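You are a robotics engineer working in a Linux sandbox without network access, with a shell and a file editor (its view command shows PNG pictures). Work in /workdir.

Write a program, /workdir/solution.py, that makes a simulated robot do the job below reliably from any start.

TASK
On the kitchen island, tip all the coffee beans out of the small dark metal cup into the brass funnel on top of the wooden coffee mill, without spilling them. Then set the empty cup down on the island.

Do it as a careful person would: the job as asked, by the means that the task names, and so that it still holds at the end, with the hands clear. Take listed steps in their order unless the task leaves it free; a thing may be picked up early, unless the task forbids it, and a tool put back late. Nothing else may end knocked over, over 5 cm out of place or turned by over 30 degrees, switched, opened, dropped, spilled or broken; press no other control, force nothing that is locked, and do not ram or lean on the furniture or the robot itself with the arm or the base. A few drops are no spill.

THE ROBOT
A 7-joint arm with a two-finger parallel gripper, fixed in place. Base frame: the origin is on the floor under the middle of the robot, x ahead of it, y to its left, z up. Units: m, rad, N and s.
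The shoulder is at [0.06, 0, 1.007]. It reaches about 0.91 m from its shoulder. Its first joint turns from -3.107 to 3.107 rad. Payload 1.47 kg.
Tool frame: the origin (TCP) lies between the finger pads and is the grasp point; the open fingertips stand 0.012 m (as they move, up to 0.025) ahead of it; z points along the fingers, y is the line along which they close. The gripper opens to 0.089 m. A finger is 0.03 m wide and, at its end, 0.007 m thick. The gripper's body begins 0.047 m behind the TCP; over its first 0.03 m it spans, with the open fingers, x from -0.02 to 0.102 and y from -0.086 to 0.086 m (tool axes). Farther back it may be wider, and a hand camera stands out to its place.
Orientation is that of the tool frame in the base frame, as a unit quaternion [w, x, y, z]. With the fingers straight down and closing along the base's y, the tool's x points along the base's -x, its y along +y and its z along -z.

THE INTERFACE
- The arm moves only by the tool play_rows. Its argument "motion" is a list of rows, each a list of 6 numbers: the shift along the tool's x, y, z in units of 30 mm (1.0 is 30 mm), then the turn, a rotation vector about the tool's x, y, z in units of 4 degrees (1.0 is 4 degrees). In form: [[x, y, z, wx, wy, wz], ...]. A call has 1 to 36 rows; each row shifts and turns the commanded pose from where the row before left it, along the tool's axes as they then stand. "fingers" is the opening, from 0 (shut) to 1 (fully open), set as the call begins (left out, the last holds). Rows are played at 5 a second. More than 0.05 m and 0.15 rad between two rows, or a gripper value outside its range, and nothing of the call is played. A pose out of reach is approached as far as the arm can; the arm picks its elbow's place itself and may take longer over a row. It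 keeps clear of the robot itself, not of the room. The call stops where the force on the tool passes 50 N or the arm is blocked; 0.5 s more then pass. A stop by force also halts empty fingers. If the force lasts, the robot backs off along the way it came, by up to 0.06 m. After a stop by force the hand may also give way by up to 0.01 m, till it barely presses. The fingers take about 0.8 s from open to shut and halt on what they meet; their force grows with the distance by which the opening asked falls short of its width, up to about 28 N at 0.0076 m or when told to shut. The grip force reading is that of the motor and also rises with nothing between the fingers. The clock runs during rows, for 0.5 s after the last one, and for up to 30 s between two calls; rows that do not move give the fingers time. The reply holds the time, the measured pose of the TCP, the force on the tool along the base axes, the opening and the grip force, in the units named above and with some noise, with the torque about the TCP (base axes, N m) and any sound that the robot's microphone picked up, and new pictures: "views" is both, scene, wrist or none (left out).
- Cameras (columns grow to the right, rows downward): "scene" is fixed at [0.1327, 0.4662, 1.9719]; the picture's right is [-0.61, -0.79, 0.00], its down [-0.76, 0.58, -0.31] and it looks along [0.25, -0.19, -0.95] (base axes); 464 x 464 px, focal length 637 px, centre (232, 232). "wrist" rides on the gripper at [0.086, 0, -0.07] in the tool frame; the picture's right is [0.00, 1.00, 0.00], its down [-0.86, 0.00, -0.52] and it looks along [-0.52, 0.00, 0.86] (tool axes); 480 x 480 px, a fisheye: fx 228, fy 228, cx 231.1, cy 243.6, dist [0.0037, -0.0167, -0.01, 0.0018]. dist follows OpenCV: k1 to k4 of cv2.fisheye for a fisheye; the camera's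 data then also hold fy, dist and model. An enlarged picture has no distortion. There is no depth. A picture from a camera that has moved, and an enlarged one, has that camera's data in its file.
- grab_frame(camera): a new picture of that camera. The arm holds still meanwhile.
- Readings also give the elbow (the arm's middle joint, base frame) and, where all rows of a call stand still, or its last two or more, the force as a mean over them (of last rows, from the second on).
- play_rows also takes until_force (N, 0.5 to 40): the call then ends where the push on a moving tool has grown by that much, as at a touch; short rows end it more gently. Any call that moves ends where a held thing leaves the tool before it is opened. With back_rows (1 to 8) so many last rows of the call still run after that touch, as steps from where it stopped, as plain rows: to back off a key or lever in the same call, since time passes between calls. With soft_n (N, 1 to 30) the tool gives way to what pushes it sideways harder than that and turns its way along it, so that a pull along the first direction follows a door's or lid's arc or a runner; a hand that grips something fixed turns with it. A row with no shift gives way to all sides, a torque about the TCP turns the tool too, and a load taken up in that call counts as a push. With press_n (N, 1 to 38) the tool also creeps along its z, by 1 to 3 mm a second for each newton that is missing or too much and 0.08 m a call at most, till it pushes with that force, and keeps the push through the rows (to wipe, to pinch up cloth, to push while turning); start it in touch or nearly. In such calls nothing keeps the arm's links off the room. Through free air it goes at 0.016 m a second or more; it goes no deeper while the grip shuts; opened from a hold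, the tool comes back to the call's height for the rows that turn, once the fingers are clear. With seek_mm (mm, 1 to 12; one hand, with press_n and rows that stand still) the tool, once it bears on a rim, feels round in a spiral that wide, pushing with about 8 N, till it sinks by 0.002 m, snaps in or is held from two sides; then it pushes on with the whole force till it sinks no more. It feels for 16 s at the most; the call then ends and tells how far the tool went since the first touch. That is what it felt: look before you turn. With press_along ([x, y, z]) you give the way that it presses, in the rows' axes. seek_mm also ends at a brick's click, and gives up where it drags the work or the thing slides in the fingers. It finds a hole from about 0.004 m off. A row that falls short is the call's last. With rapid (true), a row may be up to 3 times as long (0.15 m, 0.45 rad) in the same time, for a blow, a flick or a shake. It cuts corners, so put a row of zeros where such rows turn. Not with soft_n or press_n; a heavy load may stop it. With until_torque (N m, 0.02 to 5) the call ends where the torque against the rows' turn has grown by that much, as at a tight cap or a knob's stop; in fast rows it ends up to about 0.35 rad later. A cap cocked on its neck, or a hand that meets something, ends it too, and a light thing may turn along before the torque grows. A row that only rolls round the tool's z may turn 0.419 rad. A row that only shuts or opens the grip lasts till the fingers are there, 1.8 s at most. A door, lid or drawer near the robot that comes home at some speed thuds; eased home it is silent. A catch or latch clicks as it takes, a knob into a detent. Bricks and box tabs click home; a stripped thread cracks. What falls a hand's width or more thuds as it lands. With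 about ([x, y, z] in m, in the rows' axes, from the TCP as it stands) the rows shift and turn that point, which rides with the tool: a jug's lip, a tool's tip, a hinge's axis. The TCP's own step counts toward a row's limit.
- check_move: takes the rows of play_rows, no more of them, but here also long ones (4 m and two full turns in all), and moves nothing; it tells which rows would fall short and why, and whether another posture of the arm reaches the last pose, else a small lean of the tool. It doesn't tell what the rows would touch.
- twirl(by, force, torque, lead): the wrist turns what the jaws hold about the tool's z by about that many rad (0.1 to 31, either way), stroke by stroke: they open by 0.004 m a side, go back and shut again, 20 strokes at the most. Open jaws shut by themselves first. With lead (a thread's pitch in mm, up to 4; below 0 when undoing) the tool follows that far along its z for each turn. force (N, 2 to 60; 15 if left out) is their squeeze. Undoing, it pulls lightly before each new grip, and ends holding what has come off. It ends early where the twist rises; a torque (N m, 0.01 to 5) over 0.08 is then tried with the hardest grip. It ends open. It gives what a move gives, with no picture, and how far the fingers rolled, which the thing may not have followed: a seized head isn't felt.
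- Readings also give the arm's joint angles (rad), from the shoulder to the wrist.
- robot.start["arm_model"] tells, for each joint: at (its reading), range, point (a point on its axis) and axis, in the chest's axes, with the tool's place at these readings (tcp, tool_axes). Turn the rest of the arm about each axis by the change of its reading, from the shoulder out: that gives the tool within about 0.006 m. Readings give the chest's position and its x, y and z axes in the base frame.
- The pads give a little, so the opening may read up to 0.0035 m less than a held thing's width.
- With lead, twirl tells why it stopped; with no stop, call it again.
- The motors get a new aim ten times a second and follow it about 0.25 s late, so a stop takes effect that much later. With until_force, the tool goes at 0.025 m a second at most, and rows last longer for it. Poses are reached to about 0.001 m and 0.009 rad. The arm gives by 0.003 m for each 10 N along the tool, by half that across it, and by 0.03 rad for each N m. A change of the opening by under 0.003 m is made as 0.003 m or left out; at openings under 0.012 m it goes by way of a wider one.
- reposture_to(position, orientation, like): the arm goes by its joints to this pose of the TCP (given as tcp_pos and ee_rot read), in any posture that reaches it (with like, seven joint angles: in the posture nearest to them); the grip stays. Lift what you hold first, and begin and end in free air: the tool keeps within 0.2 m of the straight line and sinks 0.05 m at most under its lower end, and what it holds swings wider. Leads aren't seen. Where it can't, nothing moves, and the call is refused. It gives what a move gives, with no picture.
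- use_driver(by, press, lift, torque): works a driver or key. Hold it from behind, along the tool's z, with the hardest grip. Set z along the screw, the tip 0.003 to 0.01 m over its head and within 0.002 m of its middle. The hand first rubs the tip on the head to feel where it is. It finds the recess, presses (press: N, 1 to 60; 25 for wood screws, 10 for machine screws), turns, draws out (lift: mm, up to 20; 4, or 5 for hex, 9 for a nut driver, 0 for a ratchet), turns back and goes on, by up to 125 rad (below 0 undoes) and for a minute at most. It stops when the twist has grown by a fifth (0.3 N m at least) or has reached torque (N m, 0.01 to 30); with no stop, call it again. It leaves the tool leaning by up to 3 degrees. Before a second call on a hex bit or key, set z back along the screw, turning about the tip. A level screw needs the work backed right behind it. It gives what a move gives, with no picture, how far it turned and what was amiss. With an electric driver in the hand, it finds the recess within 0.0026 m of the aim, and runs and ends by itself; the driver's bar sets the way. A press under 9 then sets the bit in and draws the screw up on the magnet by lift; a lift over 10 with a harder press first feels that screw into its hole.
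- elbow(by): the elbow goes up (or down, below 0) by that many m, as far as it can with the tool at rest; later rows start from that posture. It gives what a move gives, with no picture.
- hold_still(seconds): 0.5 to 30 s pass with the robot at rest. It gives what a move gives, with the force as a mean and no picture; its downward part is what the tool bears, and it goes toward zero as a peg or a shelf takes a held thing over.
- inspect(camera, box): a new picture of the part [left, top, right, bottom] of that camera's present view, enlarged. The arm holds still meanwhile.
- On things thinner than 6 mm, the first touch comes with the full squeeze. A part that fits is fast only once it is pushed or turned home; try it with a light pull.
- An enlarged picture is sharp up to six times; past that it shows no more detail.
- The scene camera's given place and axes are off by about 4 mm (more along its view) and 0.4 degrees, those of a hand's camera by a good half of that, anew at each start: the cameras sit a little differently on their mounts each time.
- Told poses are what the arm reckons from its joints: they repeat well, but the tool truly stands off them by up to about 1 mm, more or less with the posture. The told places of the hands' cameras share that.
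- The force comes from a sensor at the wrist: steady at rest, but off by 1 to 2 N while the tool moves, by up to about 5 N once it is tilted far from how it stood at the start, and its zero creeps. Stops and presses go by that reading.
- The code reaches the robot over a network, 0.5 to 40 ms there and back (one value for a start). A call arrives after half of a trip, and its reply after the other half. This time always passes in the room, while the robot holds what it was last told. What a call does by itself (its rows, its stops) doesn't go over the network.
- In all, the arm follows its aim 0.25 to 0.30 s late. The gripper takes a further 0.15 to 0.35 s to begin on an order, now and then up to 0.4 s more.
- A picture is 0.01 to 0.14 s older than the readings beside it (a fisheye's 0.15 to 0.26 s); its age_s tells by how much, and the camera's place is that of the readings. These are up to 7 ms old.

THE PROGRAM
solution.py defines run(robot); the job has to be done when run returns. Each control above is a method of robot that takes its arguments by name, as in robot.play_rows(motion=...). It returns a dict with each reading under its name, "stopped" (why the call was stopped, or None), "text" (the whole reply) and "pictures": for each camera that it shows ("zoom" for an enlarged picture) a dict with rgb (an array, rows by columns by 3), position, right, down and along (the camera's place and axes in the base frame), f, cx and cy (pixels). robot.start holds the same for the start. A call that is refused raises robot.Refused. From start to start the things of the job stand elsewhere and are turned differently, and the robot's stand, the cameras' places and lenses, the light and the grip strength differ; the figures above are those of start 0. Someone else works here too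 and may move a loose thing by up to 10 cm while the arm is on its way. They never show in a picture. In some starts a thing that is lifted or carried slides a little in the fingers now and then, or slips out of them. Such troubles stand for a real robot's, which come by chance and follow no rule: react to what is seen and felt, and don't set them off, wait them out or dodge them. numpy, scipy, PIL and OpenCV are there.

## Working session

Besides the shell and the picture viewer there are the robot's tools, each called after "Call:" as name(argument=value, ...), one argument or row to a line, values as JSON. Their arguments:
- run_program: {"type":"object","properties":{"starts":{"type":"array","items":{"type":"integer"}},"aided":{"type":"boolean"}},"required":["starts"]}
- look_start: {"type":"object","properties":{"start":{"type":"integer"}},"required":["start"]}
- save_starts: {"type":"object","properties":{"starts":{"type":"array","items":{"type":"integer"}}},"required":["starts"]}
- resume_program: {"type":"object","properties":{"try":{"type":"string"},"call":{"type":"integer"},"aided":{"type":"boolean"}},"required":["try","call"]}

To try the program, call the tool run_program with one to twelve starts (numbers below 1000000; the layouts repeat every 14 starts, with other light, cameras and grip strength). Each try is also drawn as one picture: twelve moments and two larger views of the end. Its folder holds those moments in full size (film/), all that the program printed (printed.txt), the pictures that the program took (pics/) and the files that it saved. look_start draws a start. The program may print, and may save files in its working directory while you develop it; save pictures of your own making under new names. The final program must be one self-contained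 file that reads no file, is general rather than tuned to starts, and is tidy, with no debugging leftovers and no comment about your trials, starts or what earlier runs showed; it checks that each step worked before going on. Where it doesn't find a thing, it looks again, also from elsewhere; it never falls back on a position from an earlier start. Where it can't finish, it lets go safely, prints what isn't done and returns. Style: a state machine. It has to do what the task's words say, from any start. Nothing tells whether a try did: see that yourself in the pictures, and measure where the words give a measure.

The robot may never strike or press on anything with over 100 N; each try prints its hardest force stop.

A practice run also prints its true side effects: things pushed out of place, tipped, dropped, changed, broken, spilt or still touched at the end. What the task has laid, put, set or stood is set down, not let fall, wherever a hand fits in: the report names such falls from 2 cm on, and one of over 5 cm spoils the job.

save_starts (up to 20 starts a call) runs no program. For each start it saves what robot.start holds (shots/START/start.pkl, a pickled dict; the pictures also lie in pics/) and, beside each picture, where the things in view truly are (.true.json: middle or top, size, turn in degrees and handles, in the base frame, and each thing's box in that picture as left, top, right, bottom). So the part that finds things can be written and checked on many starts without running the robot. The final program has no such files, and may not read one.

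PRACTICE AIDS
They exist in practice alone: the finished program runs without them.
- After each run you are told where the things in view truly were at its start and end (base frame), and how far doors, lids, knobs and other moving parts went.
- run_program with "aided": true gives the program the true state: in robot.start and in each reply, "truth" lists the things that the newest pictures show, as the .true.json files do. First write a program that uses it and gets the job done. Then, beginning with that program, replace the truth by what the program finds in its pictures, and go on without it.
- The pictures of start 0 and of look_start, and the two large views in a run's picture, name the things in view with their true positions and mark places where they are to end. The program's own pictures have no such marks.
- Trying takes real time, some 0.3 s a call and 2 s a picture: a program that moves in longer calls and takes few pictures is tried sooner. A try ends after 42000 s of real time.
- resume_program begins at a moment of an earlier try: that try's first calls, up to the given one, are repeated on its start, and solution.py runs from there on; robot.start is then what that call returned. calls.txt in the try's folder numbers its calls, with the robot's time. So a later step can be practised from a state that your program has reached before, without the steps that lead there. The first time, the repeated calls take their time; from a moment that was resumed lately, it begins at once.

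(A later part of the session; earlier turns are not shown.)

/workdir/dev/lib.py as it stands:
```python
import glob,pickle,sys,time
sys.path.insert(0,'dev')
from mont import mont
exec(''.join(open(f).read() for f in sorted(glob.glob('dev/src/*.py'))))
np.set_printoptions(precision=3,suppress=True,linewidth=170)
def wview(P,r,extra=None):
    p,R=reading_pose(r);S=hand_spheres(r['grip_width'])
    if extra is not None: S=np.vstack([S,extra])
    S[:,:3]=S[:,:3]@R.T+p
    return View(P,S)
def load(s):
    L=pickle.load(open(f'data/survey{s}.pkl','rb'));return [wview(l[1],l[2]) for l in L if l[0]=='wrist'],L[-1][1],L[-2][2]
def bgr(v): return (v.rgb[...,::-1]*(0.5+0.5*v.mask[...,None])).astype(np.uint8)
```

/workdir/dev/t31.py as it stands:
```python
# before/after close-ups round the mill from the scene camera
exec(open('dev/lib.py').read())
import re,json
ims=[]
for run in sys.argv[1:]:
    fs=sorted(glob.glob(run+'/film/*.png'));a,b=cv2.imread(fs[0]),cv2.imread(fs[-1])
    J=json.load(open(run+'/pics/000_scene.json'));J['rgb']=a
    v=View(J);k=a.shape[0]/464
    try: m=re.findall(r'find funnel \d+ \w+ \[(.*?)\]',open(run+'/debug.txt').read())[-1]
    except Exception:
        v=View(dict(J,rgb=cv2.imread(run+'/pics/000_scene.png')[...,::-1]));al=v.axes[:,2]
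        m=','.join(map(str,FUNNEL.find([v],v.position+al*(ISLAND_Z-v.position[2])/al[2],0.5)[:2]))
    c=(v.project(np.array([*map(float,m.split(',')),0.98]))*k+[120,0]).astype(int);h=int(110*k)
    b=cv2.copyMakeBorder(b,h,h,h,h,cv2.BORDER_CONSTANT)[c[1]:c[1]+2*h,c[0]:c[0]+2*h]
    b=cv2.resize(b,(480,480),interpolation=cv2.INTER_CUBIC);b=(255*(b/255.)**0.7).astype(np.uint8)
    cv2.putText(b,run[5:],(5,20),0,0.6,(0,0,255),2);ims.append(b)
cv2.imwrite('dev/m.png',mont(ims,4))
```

Call:
run_program(
  starts=[28,29,30,31,32,33,34,35,36,39,40,42],
)

```text
start 28: the program ran to its end; ended at 547 s after 240 calls; force stops 0; side effects: none; picture: runs/022_start28/film.png
truly, at the start (base frame, m): bean cup middle [0.314, 0.579, 0.93], turned -83.0 degrees; coffee mill middle [0.442, 0.328, 0.998], turned 177.0 degrees; mill crank middle [0.348, 0.333, 1.053], turned to -0.0 degrees (shut 0.0, open 360.0); strawberry middle [0.065, 0.35, 0.919], turned 100.0 degrees; strawberry middle [0.109, 0.38, 0.919], turned 110.0 degrees; strawberry middle [0.063, 0.41, 0.919], turned 90.0 degrees; berry punnet middle [0.085, 0.38, 0.91], turned -90.0 degrees
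truly, at the end (base frame, m): bean cup middle [0.262, 0.482, 0.93], turned -113.0 degrees; coffee mill middle [0.442, 0.328, 0.998], turned 177.0 degrees; mill crank middle [0.348, 0.333, 1.053], turned to -0.0 degrees (shut 0.0, open 360.0); soda maker head middle [0.422, 0.667, 1.328], slid to 0.0005 (shut 0.0, open 0.131); sponge middle [0.25, 0.35, 0.916]; mill drawer middle [0.443, 0.349, 0.931], slid to 0.0 (shut 0.0, open 0.075); gas cylinder middle [0.43, 0.588, 1.047], turned -90.0 degrees; strawberry middle [0.109, 0.38, 0.919], turned 110.0 degrees; strawberry middle [0.065, 0.35, 0.919], turned 100.0 degrees; berry punnet middle [0.085, 0.38, 0.91], turned -90.0 degrees
truly, parts that move: mill crank turns from 0 (shut) to 360 (open) degrees: -0 at the start, -0 to -0 on the way, -0 at the end; soda maker head slides from 0 (shut) to 131 (open) mm: 0.5 at the start, 0.5 to 0.5 on the way, 0.5 at the end; mill drawer slides from 0 (shut) to 75 (open) mm: 0 at the start, 0 to 0 on the way, 0 at the end; kitchen scale tare button slides from 0 (shut) to 2 (open) mm: -0 at the start, -0 to -0 on the way, -0 at the end
lift: the cup slipped from the fingers, which may have spilt beans

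start 29: the program ran to its end; ended at 194 s after 77 calls; force stops 0; side effects: none; picture: runs/022_start29/film.png
truly, at the start (base frame, m): bean cup middle [0.712, 0.199, 0.93], turned -139.0 degrees; coffee mill middle [0.706, -0.069, 0.998], turned 158.0 degrees; mill crank middle [0.619, -0.033, 1.053], turned to -0.0 degrees (shut 0.0, open 360.0)
truly, at the end (base frame, m): bean cup middle [0.66, 0.134, 0.93], turned 169.0 degrees; coffee mill middle [0.706, -0.069, 0.998], turned 158.0 degrees; mill crank middle [0.619, -0.033, 1.053], turned to -0.0 degrees (shut 0.0, open 360.0); sponge middle [0.53, 0.106, 0.916]; strawberry middle [0.452, 0.227, 0.919], turned 65.0 degrees; strawberry middle [0.4, 0.237, 0.919], turned 55.0 degrees; berry punnet middle [0.435, 0.244, 0.91], turned -135.0 degrees
truly, parts that move: mill crank turns from 0 (shut) to 360 (open) degrees: -0 at the start, -0 to -0 on the way, -0 at the end; mill drawer slides from 0 (shut) to 75 (open) mm: 0 at the start, 0 to 0 on the way, 0 at the end; soda maker head slides from 0 (shut) to 131 (open) mm: 0.5 at the start, 0.5 to 0.5 on the way, 0.5 at the end; kitchen scale tare button slides from 0 (shut) to 2 (open) mm: -0 at the start, -0 to -0 on the way, -0 at the end

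start 30: the program ran to its end; ended at 304 s after 130 calls; force stops 0; side effects: none; picture: runs/022_start30/film.png
truly, at the start (base frame, m): bean cup middle [0.552, 0.206, 0.93], turned -55.0 degrees; coffee mill middle [0.573, 0.041, 0.998], turned 53.0 degrees; mill crank middle [0.63, 0.116, 1.053], turned to -0.0 degrees (shut 0.0, open 360.0)
truly, at the end (base frame, m): bean cup middle [0.516, 0.274, 0.93], turned -19.0 degrees; coffee mill middle [0.573, 0.041, 0.998], turned 53.0 degrees; mill crank middle [0.63, 0.116, 1.053], turned to -0.0 degrees (shut 0.0, open 360.0); sponge middle [0.46, 0.177, 0.916]; mill drawer middle [0.59, 0.028, 0.931], slid to 0.0 (shut 0.0, open 0.075); soda maker head middle [0.805, 0.279, 1.328], slid to 0.0005 (shut 0.0, open 0.131); strawberry middle [0.381, 0.298, 0.919], turned 65.0 degrees; gas cylinder middle [0.755, 0.218, 1.047], turned -135.0 degrees
truly, parts that move: mill crank turns from 0 (shut) to 360 (open) degrees: -0 at the start, -0 to -0 on the way, -0 at the end; soda maker head slides from 0 (shut) to 131 (open) mm: 0.5 at the start, 0.5 to 0.5 on the way, 0.5 at the end; mill drawer slides from 0 (shut) to 75 (open) mm: 0 at the start, 0 to 0 on the way, 0 at the end; kitchen scale tare button slides from 0 (shut) to 2 (open) mm: -0 at the start, -0 to -0 on the way, -0 at the end

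start 31: the program ran to its end; ended at 298 s after 129 calls; force stops 0; side effects: none; picture: runs/022_start31/film.png
truly, at the start (base frame, m): bean cup middle [0.217, 0.495, 0.93], turned 99.0 degrees; coffee mill middle [0.335, 0.439, 0.998], turned 1.0 degrees; mill crank middle [0.429, 0.44, 1.053], turned to -0.0 degrees (shut 0.0, open 360.0); soda maker head middle [0.372, 0.667, 1.328], slid to 0.0005 (shut 0.0, open 0.131)
truly, at the end (base frame, m): bean cup middle [0.145, 0.458, 0.93], turned 130.0 degrees; coffee mill middle [0.335, 0.439, 0.998], turned 1.0 degrees; mill crank middle [0.429, 0.44, 1.053], turned to -0.0 degrees (shut 0.0, open 360.0); soda maker head middle [0.372, 0.667, 1.328], slid to 0.0005 (shut 0.0, open 0.131); sponge middle [0.2, 0.35, 0.916]; mill drawer middle [0.335, 0.418, 0.931], slid to 0.0 (shut 0.0, open 0.075); gas cylinder middle [0.38, 0.588, 1.047], turned -90.0 degrees; strawberry middle [0.059, 0.38, 0.919], turned 110.0 degrees; rice jar middle [0.18, 0.58, 0.955], turned -90.0 degrees; strawberry middle [0.015, 0.35, 0.919], turned 100.0 degrees; berry punnet middle [0.035, 0.38, 0.91], turned -90.0 degrees; strawberry middle [0.013, 0.41, 0.919], turned 90.0 degrees; soda maker middle [0.38, 0.67, 1.137], turned -90.0 degrees
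truly, parts that move: mill crank turns from 0 (shut) to 360 (open) degrees: -0 at the start, -0 to -0 on the way, -0 at the end; soda maker head slides from 0 (shut) to 131 (open) mm: 0.5 at the start, 0.5 to 0.5 on the way, 0.5 at the end; mill drawer slides from 0 (shut) to 75 (open) mm: 0 at the start, 0 to 0 on the way, 0 at the end; kitchen scale tare button slides from 0 (shut) to 2 (open) mm: -0 at the start, -0 to -0 on the way, -0 at the end

start 32: the program ran to its end; ended at 190 s after 77 calls; force stops 0; side effects: none; picture: runs/022_start32/film.png
truly, at the start (base frame, m): bean cup middle [0.363, 0.649, 0.93], turned -98.0 degrees; coffee mill middle [0.524, 0.452, 0.998], turned -168.0 degrees; mill crank middle [0.432, 0.433, 1.053], turned to -0.0 degrees (shut 0.0, open 360.0)
truly, at the end (base frame, m): bean cup middle [0.357, 0.565, 0.93], turned -142.0 degrees; coffee mill middle [0.524, 0.452, 0.998], turned -168.0 degrees; mill crank middle [0.432, 0.433, 1.053], turned to -0.0 degrees (shut 0.0, open 360.0); sponge middle [0.3, 0.45, 0.916]; strawberry middle [0.159, 0.48, 0.919], turned 110.0 degrees; strawberry middle [0.115, 0.45, 0.919], turned 100.0 degrees
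truly, parts that move: mill crank turns from 0 (shut) to 360 (open) degrees: -0 at the start, -0 to -0 on the way, -0 at the end; mill drawer slides from 0 (shut) to 75 (open) mm: 0 at the start, 0 to 0 on the way, 0 at the end; soda maker head slides from 0 (shut) to 131 (open) mm: 0.5 at the start, 0.5 to 0.5 on the way, 0.5 at the end; kitchen scale tare button slides from 0 (shut) to 2 (open) mm: -0 at the start, -0 to -0 on the way, -0 at the end

start 33: the program ran to its end; ended at 192 s after 75 calls; force stops 0; side effects: none; picture: runs/022_start33/film.png
truly, at the start (base frame, m): bean cup middle [0.396, 0.527, 0.93], turned 113.0 degrees; coffee mill middle [0.508, 0.382, 0.998], turned 109.0 degrees
truly, at the end (base frame, m): bean cup middle [0.396, 0.528, 0.93], turned 115.0 degrees; coffee mill middle [0.508, 0.382, 0.998], turned 109.0 degrees; mill crank middle [0.477, 0.471, 1.053], turned to -0.0 degrees (shut 0.0, open 360.0); sponge middle [0.3, 0.4, 0.916]; strawberry middle [0.159, 0.43, 0.919], turned 110.0 degrees; mill drawer middle [0.528, 0.389, 0.931], slid to 0.0 (shut 0.0, open 0.075); strawberry middle [0.115, 0.4, 0.919], turned 100.0 degrees
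truly, parts that move: mill crank turns from 0 (shut) to 360 (open) degrees: -0 at the start, -0 to -0 on the way, -0 at the end; soda maker head slides from 0 (shut) to 131 (open) mm: 0.5 at the start, 0.5 to 0.5 on the way, 0.5 at the end; mill drawer slides from 0 (shut) to 75 (open) mm: 0 at the start, 0 to 0 on the way, 0 at the end; kitchen scale tare button slides from 0 (shut) to 2 (open) mm: -0 at the start, -0 to -0 on the way, -0 at the end

start 34: the program ran to its end; ended at 188 s after 75 calls; force stops 0; side effects: none; picture: runs/022_start34/film.png
truly, at the start (base frame, m): bean cup middle [0.2, 0.532, 0.93], turned 96.0 degrees; coffee mill middle [0.403, 0.433, 0.998], turned -25.0 degrees; mill crank middle [0.488, 0.394, 1.053], turned to -0.0 degrees (shut 0.0, open 360.0)
truly, at the end (base frame, m): bean cup middle [0.274, 0.532, 0.93], turned 74.0 degrees; coffee mill middle [0.403, 0.433, 0.998], turned -25.0 degrees; mill crank middle [0.488, 0.394, 1.053], turned to -0.0 degrees (shut 0.0, open 360.0); sponge middle [0.2, 0.4, 0.916]; soda maker head middle [0.372, 0.717, 1.328], slid to 0.0005 (shut 0.0, open 0.131); mill drawer middle [0.394, 0.414, 0.931], slid to 0.0 (shut 0.0, open 0.075); gas cylinder middle [0.38, 0.638, 1.047], turned -90.0 degrees; strawberry middle [0.059, 0.43, 0.919], turned 110.0 degrees; strawberry middle [0.015, 0.4, 0.919], turned 100.0 degrees; berry punnet middle [0.035, 0.43, 0.91], turned -90.0 degrees
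truly, parts that move: mill crank turns from 0 (shut) to 360 (open) degrees: -0 at the start, -0 to -0 on the way, -0 at the end; soda maker head slides from 0 (shut) to 131 (open) mm: 0.5 at the start, 0.5 to 0.5 on the way, 0.5 at the end; mill drawer slides from 0 (shut) to 75 (open) mm: 0 at the start, 0 to 0 on the way, 0 at the end; kitchen scale tare button slides from 0 (shut) to 2 (open) mm: -0 at the start, -0 to -0 on the way, -0 at the end

start 35: the program ran to its end; ended at 189 s after 75 calls; force stops 0; side effects: none; picture: runs/022_start35/film.png
truly, at the start (base frame, m): bean cup middle [0.198, 0.545, 0.93], turned 111.0 degrees; coffee mill middle [0.49, 0.513, 0.998], turned 162.0 degrees
truly, at the end (base frame, m): bean cup middle [0.277, 0.561, 0.93], turned 94.0 degrees; coffee mill middle [0.49, 0.513, 0.998], turned 162.0 degrees; mill crank middle [0.4, 0.542, 1.053], turned to -0.0 degrees (shut 0.0, open 360.0); sponge middle [0.25, 0.45, 0.916]; strawberry middle [0.109, 0.48, 0.919], turned 110.0 degrees; strawberry middle [0.065, 0.45, 0.919], turned 100.0 degrees; berry punnet middle [0.085, 0.48, 0.91], turned -90.0 degrees
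truly, parts that move: mill crank turns from 0 (shut) to 360 (open) degrees: -0 at the start, -0 to -0 on the way, -0 at the end; mill drawer slides from 0 (shut) to 75 (open) mm: 0 at the start, 0 to 0 on the way, 0 at the end; soda maker head slides from 0 (shut) to 131 (open) mm: 0.5 at the start, 0.5 to 0.5 on the way, 0.5 at the end; kitchen scale tare button slides from 0 (shut) to 2 (open) mm: -0 at the start, -0 to -0 on the way, -0 at the end

start 36: the program ran to its end; ended at 187 s after 77 calls; force stops 0; side effects: none; picture: runs/022_start36/film.png
truly, at the start (base frame, m): bean cup middle [0.253, 0.558, 0.93], turned 172.0 degrees; coffee mill middle [0.549, 0.432, 0.998], turned -90.0 degrees
truly, at the end (base frame, m): bean cup middle [0.254, 0.562, 0.93], turned 174.0 degrees; coffee mill middle [0.549, 0.432, 0.998], turned -90.0 degrees; mill crank middle [0.55, 0.338, 1.053], turned to -0.0 degrees (shut 0.0, open 360.0); sponge middle [0.3, 0.45, 0.916]; strawberry middle [0.159, 0.48, 0.919], turned 110.0 degrees; strawberry middle [0.115, 0.45, 0.919], turned 100.0 degrees
truly, parts that move: mill crank turns from 0 (shut) to 360 (open) degrees: -0 at the start, -0 to -0 on the way, -0 at the end; mill drawer slides from 0 (shut) to 75 (open) mm: 0 at the start, 0 to 0 on the way, 0 at the end; soda maker head slides from 0 (shut) to 131 (open) mm: 0.5 at the start, 0.5 to 0.5 on the way, 0.5 at the end; kitchen scale tare button slides from 0 (shut) to 2 (open) mm: -0 at the start, -0 to -0 on the way, -0 at the end

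start 39: the program ran to its end; ended at 296 s after 129 calls; force stops 0; side effects: none; picture: runs/022_start39/film.png
truly, at the start (base frame, m): bean cup middle [0.367, 0.67, 0.93], turned -17.0 degrees; coffee mill middle [0.43, 0.477, 0.998], turned -7.0 degrees; strawberry middle [0.115, 0.4, 0.919], turned 100.0 degrees
truly, at the end (base frame, m): bean cup middle [0.253, 0.506, 0.93], turned 18.0 degrees; coffee mill middle [0.43, 0.477, 0.998], turned -7.0 degrees; sponge middle [0.3, 0.4, 0.916]; mill crank middle [0.524, 0.466, 1.053], turned to -0.0 degrees (shut 0.0, open 360.0); strawberry middle [0.159, 0.43, 0.919], turned 110.0 degrees; strawberry middle [0.115, 0.4, 0.919], turned 100.0 degrees; berry punnet middle [0.135, 0.43, 0.91], turned -90.0 degrees; strawberry middle [0.113, 0.46, 0.919], turned 90.0 degrees; mill drawer middle [0.427, 0.456, 0.931], slid to 0.0 (shut 0.0, open 0.075); soda maker head middle [0.472, 0.717, 1.328], slid to 0.0005 (shut 0.0, open 0.131)
truly, parts that move: mill crank turns from 0 (shut) to 360 (open) degrees: -0 at the start, -0 to -0 on the way, -0 at the end; mill drawer slides from 0 (shut) to 75 (open) mm: 0 at the start, 0 to 0 on the way, 0 at the end; soda maker head slides from 0 (shut) to 131 (open) mm: 0.5 at the start, 0.5 to 0.5 on the way, 0.5 at the end; kitchen scale tare button slides from 0 (shut) to 2 (open) mm: -0 at the start, -0 to -0 on the way, -0 at the end; egg boiler lid turns from 0 (shut) to 100 (open) degrees: -0 at the start, -0 to -0 on the way, -0 at the end

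start 40: the program ran to its end; ended at 275 s after 116 calls; force stops 0; side effects: something was spilt; picture: runs/022_start40/film.png
truly, at the start (base frame, m): bean cup middle [0.246, 0.494, 0.93], turned -151.0 degrees; coffee mill middle [0.392, 0.448, 0.998], turned -120.0 degrees; mill crank middle [0.345, 0.366, 1.053], turned to -0.0 degrees (shut 0.0, open 360.0); strawberry middle [0.065, 0.4, 0.919], turned 100.0 degrees
truly, at the end (base frame, m): bean cup middle [0.236, 0.515, 0.93], turned -161.0 degrees; coffee mill middle [0.392, 0.448, 0.998], turned -120.0 degrees; mill crank middle [0.345, 0.366, 1.053], turned to -0.0 degrees (shut 0.0, open 360.0); sponge middle [0.25, 0.4, 0.916]; mill drawer middle [0.374, 0.459, 0.931], slid to 0.0 (shut 0.0, open 0.075); strawberry middle [0.109, 0.43, 0.919], turned 110.0 degrees; soda maker head middle [0.422, 0.717, 1.328], slid to 0.0005 (shut 0.0, open 0.131); strawberry middle [0.065, 0.4, 0.919], turned 100.0 degrees; berry punnet middle [0.085, 0.43, 0.91], turned -90.0 degrees; strawberry middle [0.063, 0.46, 0.919], turned 90.0 degrees; gas cylinder middle [0.43, 0.638, 1.047], turned -90.0 degrees
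truly, parts that move: mill crank turns from 0 (shut) to 360 (open) degrees: -0 at the start, -0 to -0 on the way, -0 at the end; mill drawer slides from 0 (shut) to 75 (open) mm: 0 at the start, 0 to 0 on the way, 0 at the end; soda maker head slides from 0 (shut) to 131 (open) mm: 0.5 at the start, 0.5 to 0.5 on the way, 0.5 at the end; kitchen scale tare button slides from 0 (shut) to 2 (open) mm: -0 at the start, -0 to -0 on the way, -0 at the end
lift: the cup slipped from the fingers, which may have spilt beans

start 42: the program ran to its end; ended at 299 s after 131 calls; force stops 0; side effects: none; picture: runs/022_start42/film.png
truly, at the start (base frame, m): bean cup middle [0.314, 0.579, 0.93], turned -83.0 degrees; coffee mill middle [0.442, 0.328, 0.998], turned 177.0 degrees; mill crank middle [0.348, 0.333, 1.053], turned to -0.0 degrees (shut 0.0, open 360.0); strawberry middle [0.065, 0.35, 0.919], turned 100.0 degrees; strawberry middle [0.109, 0.38, 0.919], turned 110.0 degrees; strawberry middle [0.063, 0.41, 0.919], turned 90.0 degrees; berry punnet middle [0.085, 0.38, 0.91], turned -90.0 degrees
truly, at the end (base frame, m): bean cup middle [0.309, 0.464, 0.93], turned -166.0 degrees; coffee mill middle [0.442, 0.328, 0.998], turned 177.0 degrees; mill crank middle [0.348, 0.333, 1.053], turned to -0.0 degrees (shut 0.0, open 360.0); sponge middle [0.25, 0.35, 0.916]; soda maker head middle [0.422, 0.667, 1.328], slid to 0.0005 (shut 0.0, open 0.131); mill drawer middle [0.443, 0.349, 0.931], slid to 0.0 (shut 0.0, open 0.075); gas cylinder middle [0.43, 0.588, 1.047], turned -90.0 degrees; strawberry middle [0.109, 0.38, 0.919], turned 110.0 degrees
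truly, parts that move: mill crank turns from 0 (shut) to 360 (open) degrees: -0 at the start, -0 to -0 on the way, -0 at the end; soda maker head slides from 0 (shut) to 131 (open) mm: 0.5 at the start, 0.5 to 0.5 on the way, 0.5 at the end; mill drawer slides from 0 (shut) to 75 (open) mm: 0 at the start, 0 to 0 on the way, 0 at the end; kitchen scale tare button slides from 0 (shut) to 2 (open) mm: -0 at the start, -0 to -0 on the way, -0 at the end
```

```bash
cd /workdir && for s in 28 30 31 40; do echo "--- $s"; grep -E "plan|held|left the|== lift" runs/022_start$s/debug.txt | sed 's/np.float64//; s/follow dq.*stopped in/stopped in/; s/the commanded pose is now the measured one//; s/(0.0.*gap/gap/' | grep -v "force on the tool" | cut -c1-150; done; python3 dev/t31.py runs/022_start*
```

```text
--- 28
   plan Grasp rank 0 cost 12.70 foot [0.313 0.582 0.9  ] e 77 rim 0.009 az +75 gap 0.012 strain 0.26
== lift t 89.4 q [ 1.353  0.562 -0.365  1.372  0.436  1.23  -1.573]
   held [ 1.8  0.  -1.8] depth 0.0072 pitch 76.5
   plan Grasp rank 0 cost 1.67 foot [0.324 0.484 0.9  ] e 76 rim 0.007 az +20 gap 0.033 strain 0.03
   held [ 1.6  0.  -2. ] depth 0.0070 pitch 76.4
   plan Grasp rank 0 cost 5.84 foot [0.327 0.485 0.9  ] e 56 rim 0.020 az -25 gap 0.014 strain 0.09
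== lift t 215.1 q [ 1.087  0.051  0.009  2.255 -0.726  0.38   1.082]
   held [ 4.2  0.  -7.4] depth 0.0126 pitch 56.1
   plan Pour rank 0 cost 4.40 foot [0.441 0.33  0.9  ] e 56 rim 0.013 az -60 ((0.5585053606381855), 0.006) gap 0.014 strain 0.67
   held [8.9 0.  3.3] depth 0.0234 pitch 57.2
   held [9.1 0.  3.2] depth 0.0238 pitch 60.4
   plan Grasp rank 0 cost 1.87 foot [0.253 0.458 0.9  ] e 60 rim 0.024 az +0 gap 0.030 strain 0.00
   held [10.7  0.   5.4] depth 0.0266 pitch 63.6
   plan Grasp rank 0 cost 4.12 foot [0.257 0.459 0.9  ] e 56 rim 0.020 az +0 gap 0.031 strain 0.00
== lift t 361.7 q [ 1.351 -0.147 -0.201  2.552 -0.154  0.14   0.124]
   stopped in row 15: the held thing left the tool;  [0.3, -0.1, 0.7] [0.2542, 0.4599, 1.0561]
   plan Grasp rank 0 cost 3.92 foot [0.26  0.478 0.9  ] e 49 rim 0.020 az +0 gap 0.030 strain 0.00
== lift t 451.9 q [ 1.335 -0.077 -0.195  2.566 -0.22  -0.063  0.18 ]
   held [0.9 0.  2.5] depth 0.0225 pitch 48.2
   plan Pour rank 0 cost 3.86 foot [0.439 0.33  0.9  ] e 48 rim 0.022 az -60 ((0.5585053606381855), 0.006) gap 0.015 strain 0.52
   held [ 1.1  0.  13.8] depth 0.0338 pitch 50.3
   held [ 1.5  0.  16.4] depth 0.0364 pitch 50.4
   held [ 2.6  0.  23.6] depth 0.0435 pitch 56.2
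   plan Grasp rank 0 cost 2.58 foot [0.257 0.478 0.9  ] e 56 rim 0.044 az +0 gap 0.019 strain 0.00
   held [ 3.   0.  24.5] depth 0.0445 pitch 55.3
--- 30
   plan Grasp rank 0 cost 4.62 foot [0.553 0.208 0.9  ] e 49 rim 0.020 az -30 gap 0.026 strain 0.42
== lift t 97.3 q [-0.093 -0.017  0.536  2.335 -1.096  0.398  1.515]
   held [  3.2   0.  -23.4] depth -0.0034 pitch 49.4
   plan Grasp rank 0 cost 1.60 foot [0.55  0.206 0.9  ] e 49 rim -0.003 az -10 gap 0.025 strain 0.06
   held [  3.2   0.  -23.2] depth -0.0032 pitch 47.9
   plan Grasp rank 0 cost 4.58 foot [0.556 0.21  0.9  ] e 49 rim 0.020 az -15 gap 0.023 strain 0.31
== lift t 212.6 q [-0.164 -0.016  0.489  2.386 -1.059  0.127  1.201]
   held [ 0.9  0.  -0.7] depth 0.0192 pitch 48.0
   plan Pour rank 0 cost 3.81 foot [0.573 0.037 0.9  ] e 48 rim 0.019 az -48 ((0.5585053606381855), 0.006) gap 0.015 strain 0.68
   held [ 1.1  0.  -0.8] depth 0.0191 pitch 48.6
   held [ 1.5  0.  -1. ] depth 0.0190 pitch 50.3
   held [0.2 0.  0.6] depth 0.0206 pitch 49.3
   plan Grasp rank 0 cost 2.10 foot [0.514 0.272 0.9  ] e 49 rim 0.021 az +0 gap 0.027 strain 0.00
   held [ 0.3  0.  -0.1] depth 0.0198 pitch 46.2
--- 31
   plan Grasp rank 0 cost 8.06 foot [0.218 0.494 0.9  ] e 56 rim 0.020 az -15 gap 0.010 strain 0.03
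== lift t 95.6 q [ 0.887 -0.079  0.367  2.438 -0.51   0.23   0.723]
   held [ -1.6   0.  -39.6] depth -0.0195 pitch 54.2
   plan Grasp rank 0 cost 1.63 foot [0.146 0.457 0.9  ] e 54 rim -0.020 az +0 gap 0.050 strain 0.00
   held [ -1.5   0.  -39.2] depth -0.0192 pitch 55.0
   plan Grasp rank 0 cost 3.83 foot [0.144 0.456 0.9  ] e 49 rim 0.020 az +5 gap 0.033 strain 0.01
== lift t 213.7 q [ 1.635 -0.258 -0.18   2.733  0.429 -0.058 -0.475]
   held [0.3 0.  1.3] depth 0.0212 pitch 48.5
   plan Pour rank 0 cost 3.72 foot [0.336 0.438 0.9  ] e 48 rim 0.021 az +48 ((-0.5585053606381855), 0.006) gap 0.016 strain 0.71
   held [0.2 0.  8. ] depth 0.0280 pitch 49.6
   held [-0.1  0.   8.4] depth 0.0283 pitch 49.4
   held [0. 0. 9.] depth 0.0290 pitch 50.7
   plan Grasp rank 0 cost 1.26 foot [0.145 0.456 0.9  ] e 51 rim 0.029 az +0 gap 0.024 strain 0.00
   held [-0.6  0.   8.9] depth 0.0289 pitch 47.4
--- 40
   plan Grasp rank 0 cost 6.67 foot [0.246 0.495 0.9  ] e 56 rim 0.009 az -20 gap 0.014 strain 0.08
== lift t 96.7 q [ 0.661 -0.077  0.56   2.381 -0.557  0.307  0.855]
   stopped in row 19: the held thing left the tool;  [0.6, 1.2, 1.0] [0.245, 0.4943, 1.1253]
   plan Grasp rank 0 cost 4.90 foot [0.234 0.513 0.9  ] e 49 rim 0.020 az +0 gap 0.018 strain 0.00
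== lift t 190.6 q [ 0.984 -0.002  0.257  2.482 -0.021 -0.049  0.019]
   held [-1.6  0.   0.7] depth 0.0207 pitch 48.2
   plan Pour rank 0 cost 3.53 foot [0.393 0.449 0.9  ] e 48 rim 0.021 az +48 ((-0.5585053606381855), 0.006) gap 0.018 strain 0.77
   held [-1.8  0.   3.2] depth 0.0232 pitch 49.1
   held [-1.3  0.   2.9] depth 0.0229 pitch 48.1
   held [-0.6  0.   9.7] depth 0.0295 pitch 53.9
   plan Grasp rank 0 cost 2.54 foot [0.234 0.513 0.9  ] e 54 rim 0.030 az +0 gap 0.017 strain 0.01
   held [-0.3  0.  13.7] depth 0.0336 pitch 51.2
```

View /workdir/runs/022_start40/film.png

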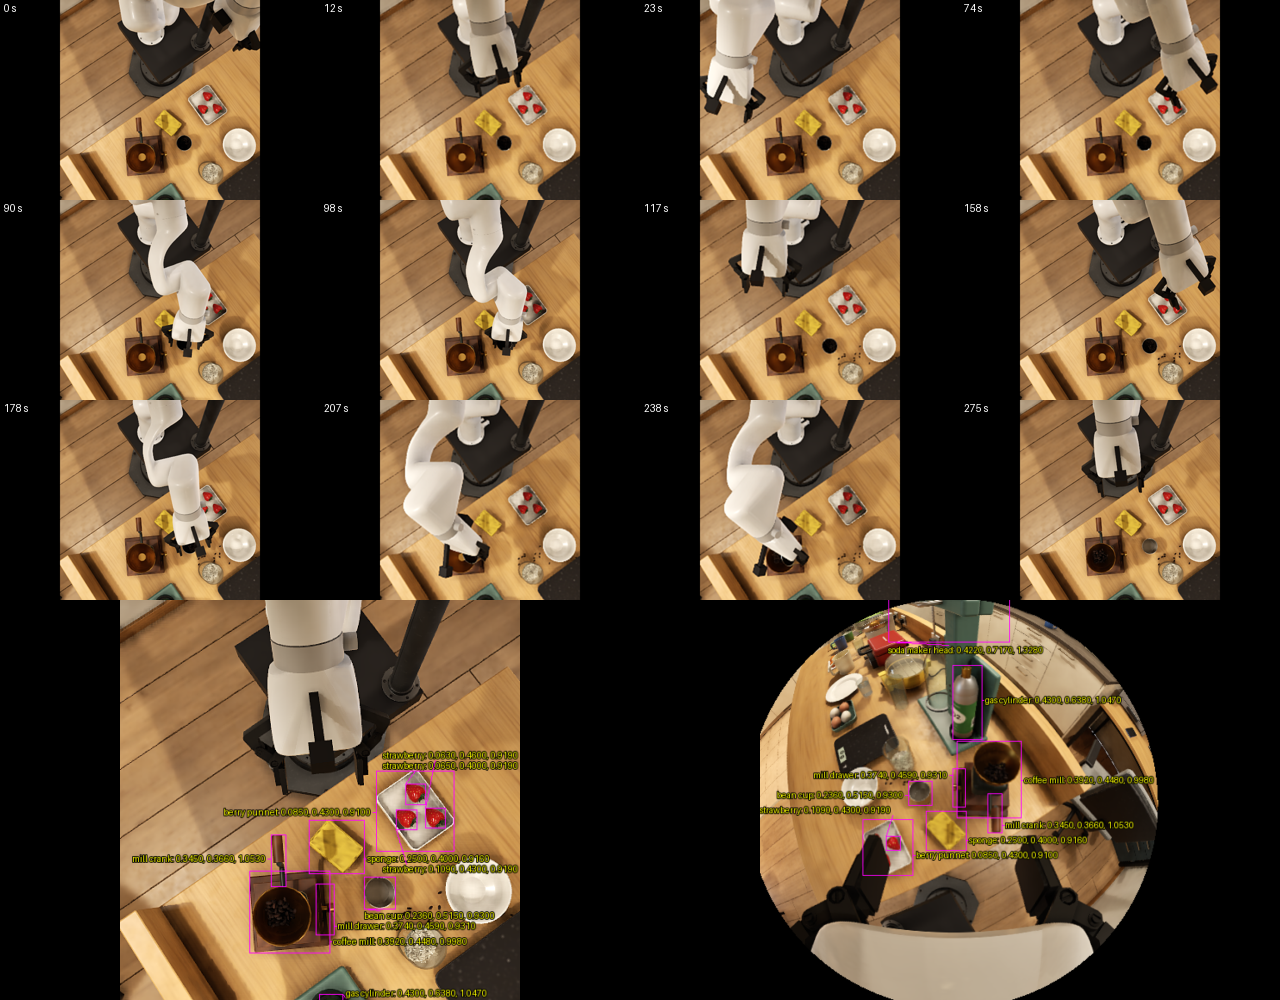

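```bash
cd /workdir && sed -n 33,46p runs/022_start40/calls.txt; grep -E "== (grip|lift|recover)" runs/022_start40/debug.txt | cut -c1-30; for s in 30 31; do grep -E -m2 "== (grip|lift)" runs/022_start$s/debug.txt | cut -c1-30; sed -n 36,44p runs/022_start$s/calls.txt | tr '\n' ';'; echo; done
```

```text
33 88.2 s play_rows
34 89.0 s play_rows
35 89.7 s play_rows
36 93.0 s play_rows
37 93.7 s play_rows
38 95.7 s play_rows
39 96.7 s hold_still
40 97.5 s play_rows
41 98.2 s play_rows
42 102.4 s play_rows
43 104.8 s play_rows
44 106.3 s play_rows
45 106.4 s check_move
46 109.0 s play_rows
== grip t 93.0 q [ 0.66  -0.07
== lift t 96.7 q [ 0.661 -0.07
== recover t 102.4 q [ 0.834 -
== grip t 186.8 q [ 0.983  0. 
== lift t 190.6 q [ 0.984 -0.0
== grip t 93.3 q [-0.094 -0.01
== lift t 97.3 q [-0.093 -0.01
36 90.1 s play_rows;37 93.3 s play_rows;38 94.0 s play_rows;39 96.3 s play_rows;40 97.3 s hold_still;41 98.0 s play_rows;42 98.8 s play_rows;43 103.7 s play_rows;44 104.5 s play_rows;
== grip t 91.1 q [ 0.881 -0.07
== lift t 95.6 q [ 0.887 -0.07
36 87.9 s play_rows;37 91.1 s play_rows;38 91.9 s play_rows;39 94.6 s play_rows;40 95.6 s hold_still;41 96.3 s play_rows;42 97.1 s play_rows;43 102.1 s play_rows;44 102.8 s play_rows;
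```

View /workdir/dev/m.png

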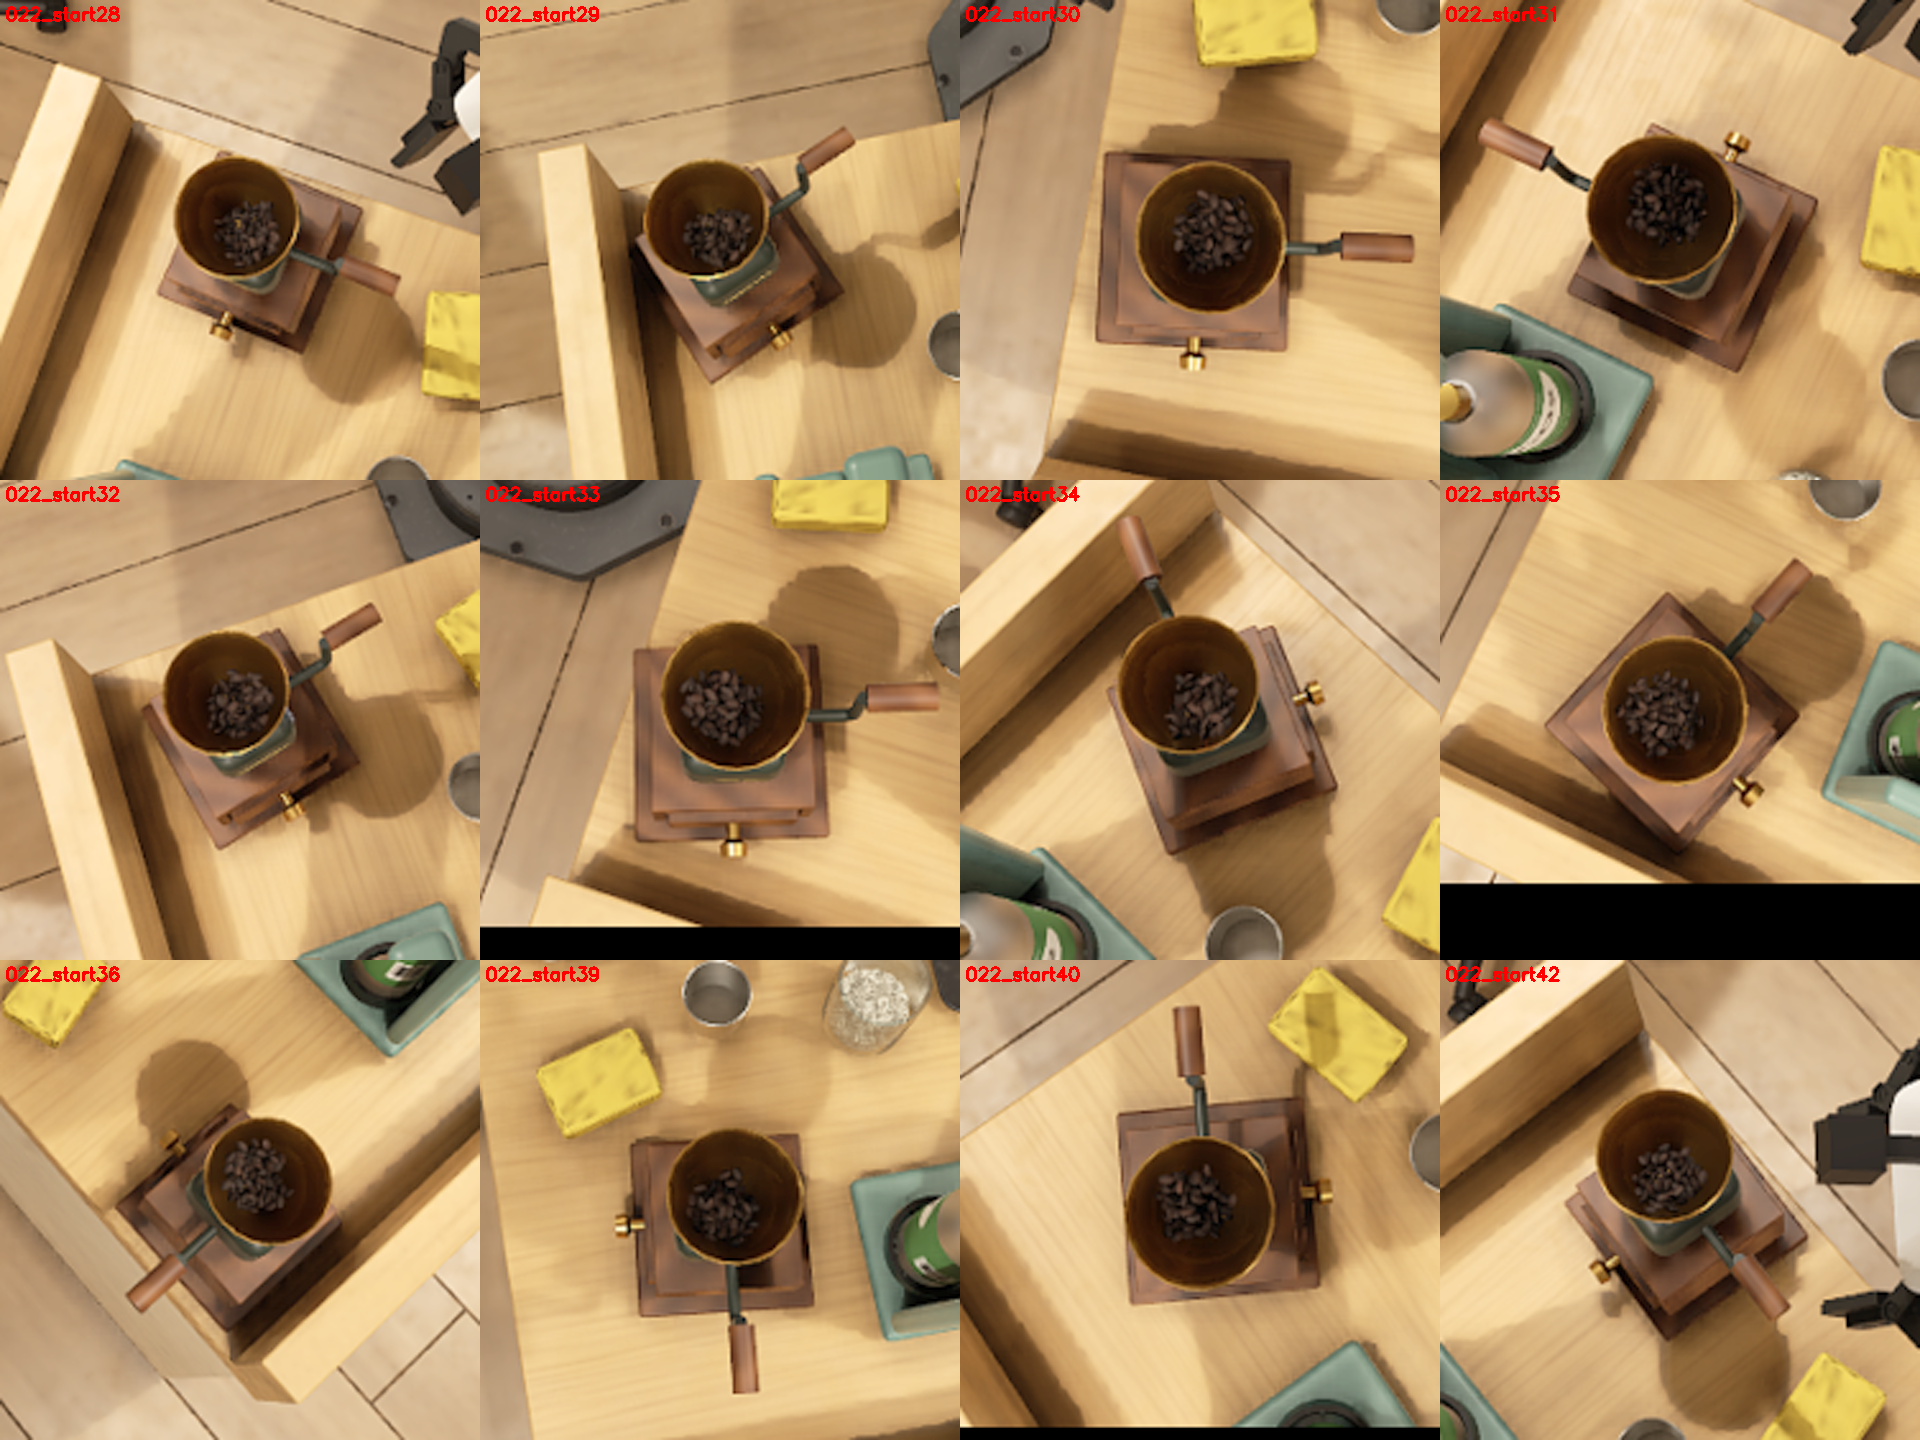

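```bash
cd /workdir && cat > dev/exp_depth.py <<'EOF'
import numpy as np
from scipy.spatial.transform import Rotation
DEEPER = 0.0
def run(robot):
    r = robot.start
    w, x, y, z = r["ee_rot"]; R = Rotation.from_quat([x, y, z, w]).as_matrix()
    up = R.T @ [0, 0, 1.0]
    row = lambda d: [*(up * d / 0.03).tolist(), 0, 0, 0]
    if DEEPER: r = robot.play_rows(motion=[row(-DEEPER / 3)] * 3)
    r = robot.play_rows(motion=[[0.0] * 6] * 3, fingers=0)
    r = robot.hold_still(seconds=0.5); print('gripped', r['tcp_pos'], r['grip_width'], r['finger_force'], r['force'])
    robot.play_rows(motion=[[0.0] * 6]); robot.play_rows(motion=[[0.0] * 6], views='wrist')
    r = robot.play_rows(motion=[row(0.005)] * 8 + [row(0.015)] + [row(0.176 / 12)] * 12, views='wrist')
    print(r['text'][:520])
EOF
cp dev/exp_depth.py solution.py
```

```text
(no output)
```

Call:
resume_program(
  try="022_start40",
  call=37,
)

```text
start 40: the program ran to its end; ended at 103 s after 5 calls; force stops 0; side effects: none; picture: runs/023_start40/film.png
truly, at the start (base frame, m): bean cup middle [0.246, 0.494, 0.93], turned -151.0 degrees; coffee mill middle [0.392, 0.448, 0.998], turned -120.0 degrees; mill crank middle [0.345, 0.366, 1.053], turned to -0.0 degrees (shut 0.0, open 360.0); strawberry middle [0.065, 0.4, 0.919], turned 100.0 degrees
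truly, at the end (base frame, m): bean cup middle [0.262, 0.502, 0.93], turned -166.0 degrees; coffee mill middle [0.392, 0.448, 0.998], turned -120.0 degrees; mill crank middle [0.345, 0.366, 1.053], turned to -0.0 degrees (shut 0.0, open 360.0); sponge middle [0.25, 0.4, 0.916]; rice jar middle [0.23, 0.63, 0.955], turned -90.0 degrees; mill drawer middle [0.374, 0.459, 0.931], slid to 0.0 (shut 0.0, open 0.075); gas cylinder middle [0.43, 0.638, 1.047], turned -90.0 degrees; strawberry middle [0.063, 0.46, 0.919], turned 90.0 degrees; berry punnet middle [0.085, 0.43, 0.91], turned -90.0 degrees; small bowl middle [0.085, 0.615, 0.926], turned -90.0 degrees; soda maker middle [0.43, 0.72, 1.137], turned -90.0 degrees; soda bottle middle [0.43, 0.795, 1.047], turned -90.0 degrees; kitchen scale tare button middle [0.049, 0.725, 0.919], slid to -0.0 (shut 0.0, open 0.002); kitchen scale middle [0.135, 0.78, 0.909], turned -90.0 degrees; tall glass middle [0.31, 0.87, 0.968], turned -90.0 degrees
truly, parts that move: mill crank turns from 0 (shut) to 360 (open) degrees: -0 at the start, -0 to -0 on the way, -0 at the end; mill drawer slides from 0 (shut) to 75 (open) mm: 0 at the start, 0 to 0 on the way, 0 at the end; soda maker head slides from 0 (shut) to 131 (open) mm: 0.5 at the start, 0.5 to 0.5 on the way, 0.5 at the end; fizz key slides from 0 (shut) to 3 (open) mm: -0 at the start, -0 to -0 on the way, -0 at the end; kitchen scale tare button slides from 0 (shut) to 2 (open) mm: -0 at the start, -0 to -0 on the way, -0 at the end
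gripped [0.2438, 0.4934, 0.9515] 0.0548 27.8 [0.8, 1.3, 0.8]
t: 102.5
tcp_pos: [0.2452, 0.4936, 1.1255]
ee_rot: [-0.124, 0.868, 0.401, 0.265]
force: [0.9, 1.4, 0.7]
torque: [-0.24, 0.16, -0.03]
grip_width: 0.0
finger_force: 7.4
joint angles: [0.841, -0.257, 0.398, 2.061, -0.164, 0.768, 0.475]
elbow: [0.0271, -0.007, 1.3028]
joints allow a turn about the tool's z of: [2.793, -3.665]
chest position: [0.0, -0.0001, 1.0069]
chest axes: [[1.0, 0.0, 0.0], [0.0, 1.0, 0.0], [0.0, 0.0, 1.0]]
heard: thud
stopped in row 18: the held thing left the tool; the commanded pose is now the me
```

```bash
cd /workdir && sed 's/^DEEPER = 0.0/DEEPER = 0.018/' dev/exp_depth.py > solution.py
```

```text
(no output)
```

Call:
resume_program(
  try="022_start40",
  call=37,
)

```text
start 40: the program ran to its end; ended at 104 s after 6 calls; force stops 0; side effects: bean cup is still touched; picture: runs/024_start40/film.png
truly, at the start (base frame, m): bean cup middle [0.246, 0.494, 0.93], turned -151.0 degrees; coffee mill middle [0.392, 0.448, 0.998], turned -120.0 degrees; mill crank middle [0.345, 0.366, 1.053], turned to -0.0 degrees (shut 0.0, open 360.0); strawberry middle [0.065, 0.4, 0.919], turned 100.0 degrees
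truly, at the end (base frame, m): bean cup middle [0.247, 0.496, 1.149], turned -156.0 degrees; coffee mill middle [0.392, 0.448, 0.998], turned -120.0 degrees; mill crank middle [0.345, 0.366, 1.053], turned to -0.0 degrees (shut 0.0, open 360.0); rice jar middle [0.23, 0.63, 0.955], turned -90.0 degrees; sponge middle [0.25, 0.4, 0.916]; mill drawer middle [0.374, 0.459, 0.931], slid to 0.0 (shut 0.0, open 0.075); gas cylinder middle [0.43, 0.638, 1.047], turned -90.0 degrees; strawberry middle [0.063, 0.46, 0.919], turned 90.0 degrees; berry punnet middle [0.085, 0.43, 0.91], turned -90.0 degrees; small bowl middle [0.085, 0.615, 0.926], turned -90.0 degrees; strawberry middle [0.065, 0.4, 0.919], turned 100.0 degrees; soda maker middle [0.43, 0.72, 1.137], turned -90.0 degrees; soda bottle middle [0.43, 0.795, 1.047], turned -90.0 degrees; kitchen scale tare button middle [0.049, 0.725, 0.919], slid to -0.0 (shut 0.0, open 0.002); kitchen scale middle [0.135, 0.78, 0.909], turned -90.0 degrees; tall glass middle [0.31, 0.87, 0.968], turned -90.0 degrees
truly, parts that move: mill crank turns from 0 (shut) to 360 (open) degrees: -0 at the start, -0 to -0 on the way, -0 at the end; mill drawer slides from 0 (shut) to 75 (open) mm: 0 at the start, 0 to 0 on the way, 0 at the end; kitchen scale tare button slides from 0 (shut) to 2 (open) mm: -0 at the start, -0 to -0 on the way, -0 at the end
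gripped [0.2442, 0.4936, 0.9333] 0.0541 27.7 [1.4, 1.6, 1.1]
t: 104.2
tcp_pos: [0.2451, 0.4946, 1.164]
ee_rot: [-0.124, 0.868, 0.401, 0.266]
force: [1.1, 1.6, 0.1]
torque: [-0.25, 0.18, -0.04]
grip_width: 0.0541
finger_force: 27.6
joint angles: [0.836, -0.253, 0.398, 1.95, -0.148, 0.873, 0.449]
elbow: [0.027, -0.006, 1.3029]
joints allow a turn about the tool's z of: [2.793, -3.665]
chest position: [0.0, -0.0001, 1.0069]
chest axes: [[1.0, 0.0, 0.0], [0.0, 1.0, -0.0001], [0.0, 0.0001, 1.0]]
```

```bash
cd /workdir && sed 's/^DEEPER = 0.0/DEEPER = 0.011/; s/r\[.text.\]\[:520\]/r["tcp_pos"], r["grip_width"], r["stopped"]/' dev/exp_depth.py > solution.py; python3 - <<'EOF'
import re
for run in ('022_start28','022_start30','022_start31','020_start1','020_start0','020_start4'):
    calls=[l.split() for l in open(f'runs/{run}/calls.txt')]
    for m in re.finditer(r'== grip t ([\d.]+)',open(f'runs/{run}/debug.txt').read()):
        n=[c[0] for c in calls if abs(float(c[1])-float(m.group(1)))<0.06]
        print(run,m.group(1),'resume at',int(n[0])+1)
EOF
```

```text
022_start28 85.3 resume at 39
022_start28 211.4 resume at 94
022_start28 357.6 resume at 158
022_start28 447.7 resume at 201
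022_start30 93.3 resume at 38
022_start30 209.0 resume at 92
022_start31 91.1 resume at 38
022_start31 209.9 resume at 92
020_start1 87.3 resume at 39
020_start1 180.1 resume at 82
020_start0 85.2 resume at 39
020_start0 207.8 resume at 94
020_start0 470.0 resume at 207
020_start0 558.5 resume at 249
020_start4 83.9 resume at 39
020_start4 203.3 resume at 93
```

Call:
resume_program(
  try="022_start40",
  call=37,
)

```text
start 40: the program ran to its end; ended at 104 s after 6 calls; force stops 0; side effects: bean cup is still touched; picture: runs/025_start40/film.png
truly, at the start (base frame, m): bean cup middle [0.246, 0.494, 0.93], turned -151.0 degrees; coffee mill middle [0.392, 0.448, 0.998], turned -120.0 degrees; mill crank middle [0.345, 0.366, 1.053], turned to -0.0 degrees (shut 0.0, open 360.0); strawberry middle [0.065, 0.4, 0.919], turned 100.0 degrees
truly, at the end (base frame, m): bean cup middle [0.247, 0.495, 1.149], turned -154.0 degrees; coffee mill middle [0.392, 0.448, 0.998], turned -120.0 degrees; mill crank middle [0.345, 0.366, 1.053], turned to -0.0 degrees (shut 0.0, open 360.0); rice jar middle [0.23, 0.63, 0.955], turned -90.0 degrees; sponge middle [0.25, 0.4, 0.916]; gas cylinder middle [0.43, 0.638, 1.047], turned -90.0 degrees; mill drawer middle [0.374, 0.459, 0.931], slid to 0.0 (shut 0.0, open 0.075); strawberry middle [0.063, 0.46, 0.919], turned 90.0 degrees; berry punnet middle [0.085, 0.43, 0.91], turned -90.0 degrees; small bowl middle [0.085, 0.615, 0.926], turned -90.0 degrees; soda maker middle [0.43, 0.72, 1.137], turned -90.0 degrees; strawberry middle [0.065, 0.4, 0.919], turned 100.0 degrees; soda bottle middle [0.43, 0.795, 1.047], turned -90.0 degrees; kitchen scale tare button middle [0.049, 0.725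, 0.919], slid to -0.0 (shut 0.0, open 0.002); kitchen scale middle [0.135, 0.78, 0.909], turned -90.0 degrees; tall glass middle [0.31, 0.87, 0.968], turned -90.0 degrees
truly, parts that move: mill crank turns from 0 (shut) to 360 (open) degrees: -0 at the start, -0 to -0 on the way, -0 at the end; mill drawer slides from 0 (shut) to 75 (open) mm: 0 at the start, 0 to 0 on the way, 0 at the end; kitchen scale tare button slides from 0 (shut) to 2 (open) mm: -0 at the start, -0 to -0 on the way, -0 at the end
gripped [0.244, 0.4933, 0.9403] 0.0548 27.8 [1.0, 1.6, 1.0]
[0.2454, 0.4942, 1.1713] 0.0545 None
```

```bash
cd /workdir && sed 's/^DEEPER = 0.0/DEEPER = 0.0002/; s/r\[.text.\]\[:520\]/r["tcp_pos"], r["grip_width"], r["stopped"]/' dev/exp_depth.py > solution.py
```

```text
(no output)
```

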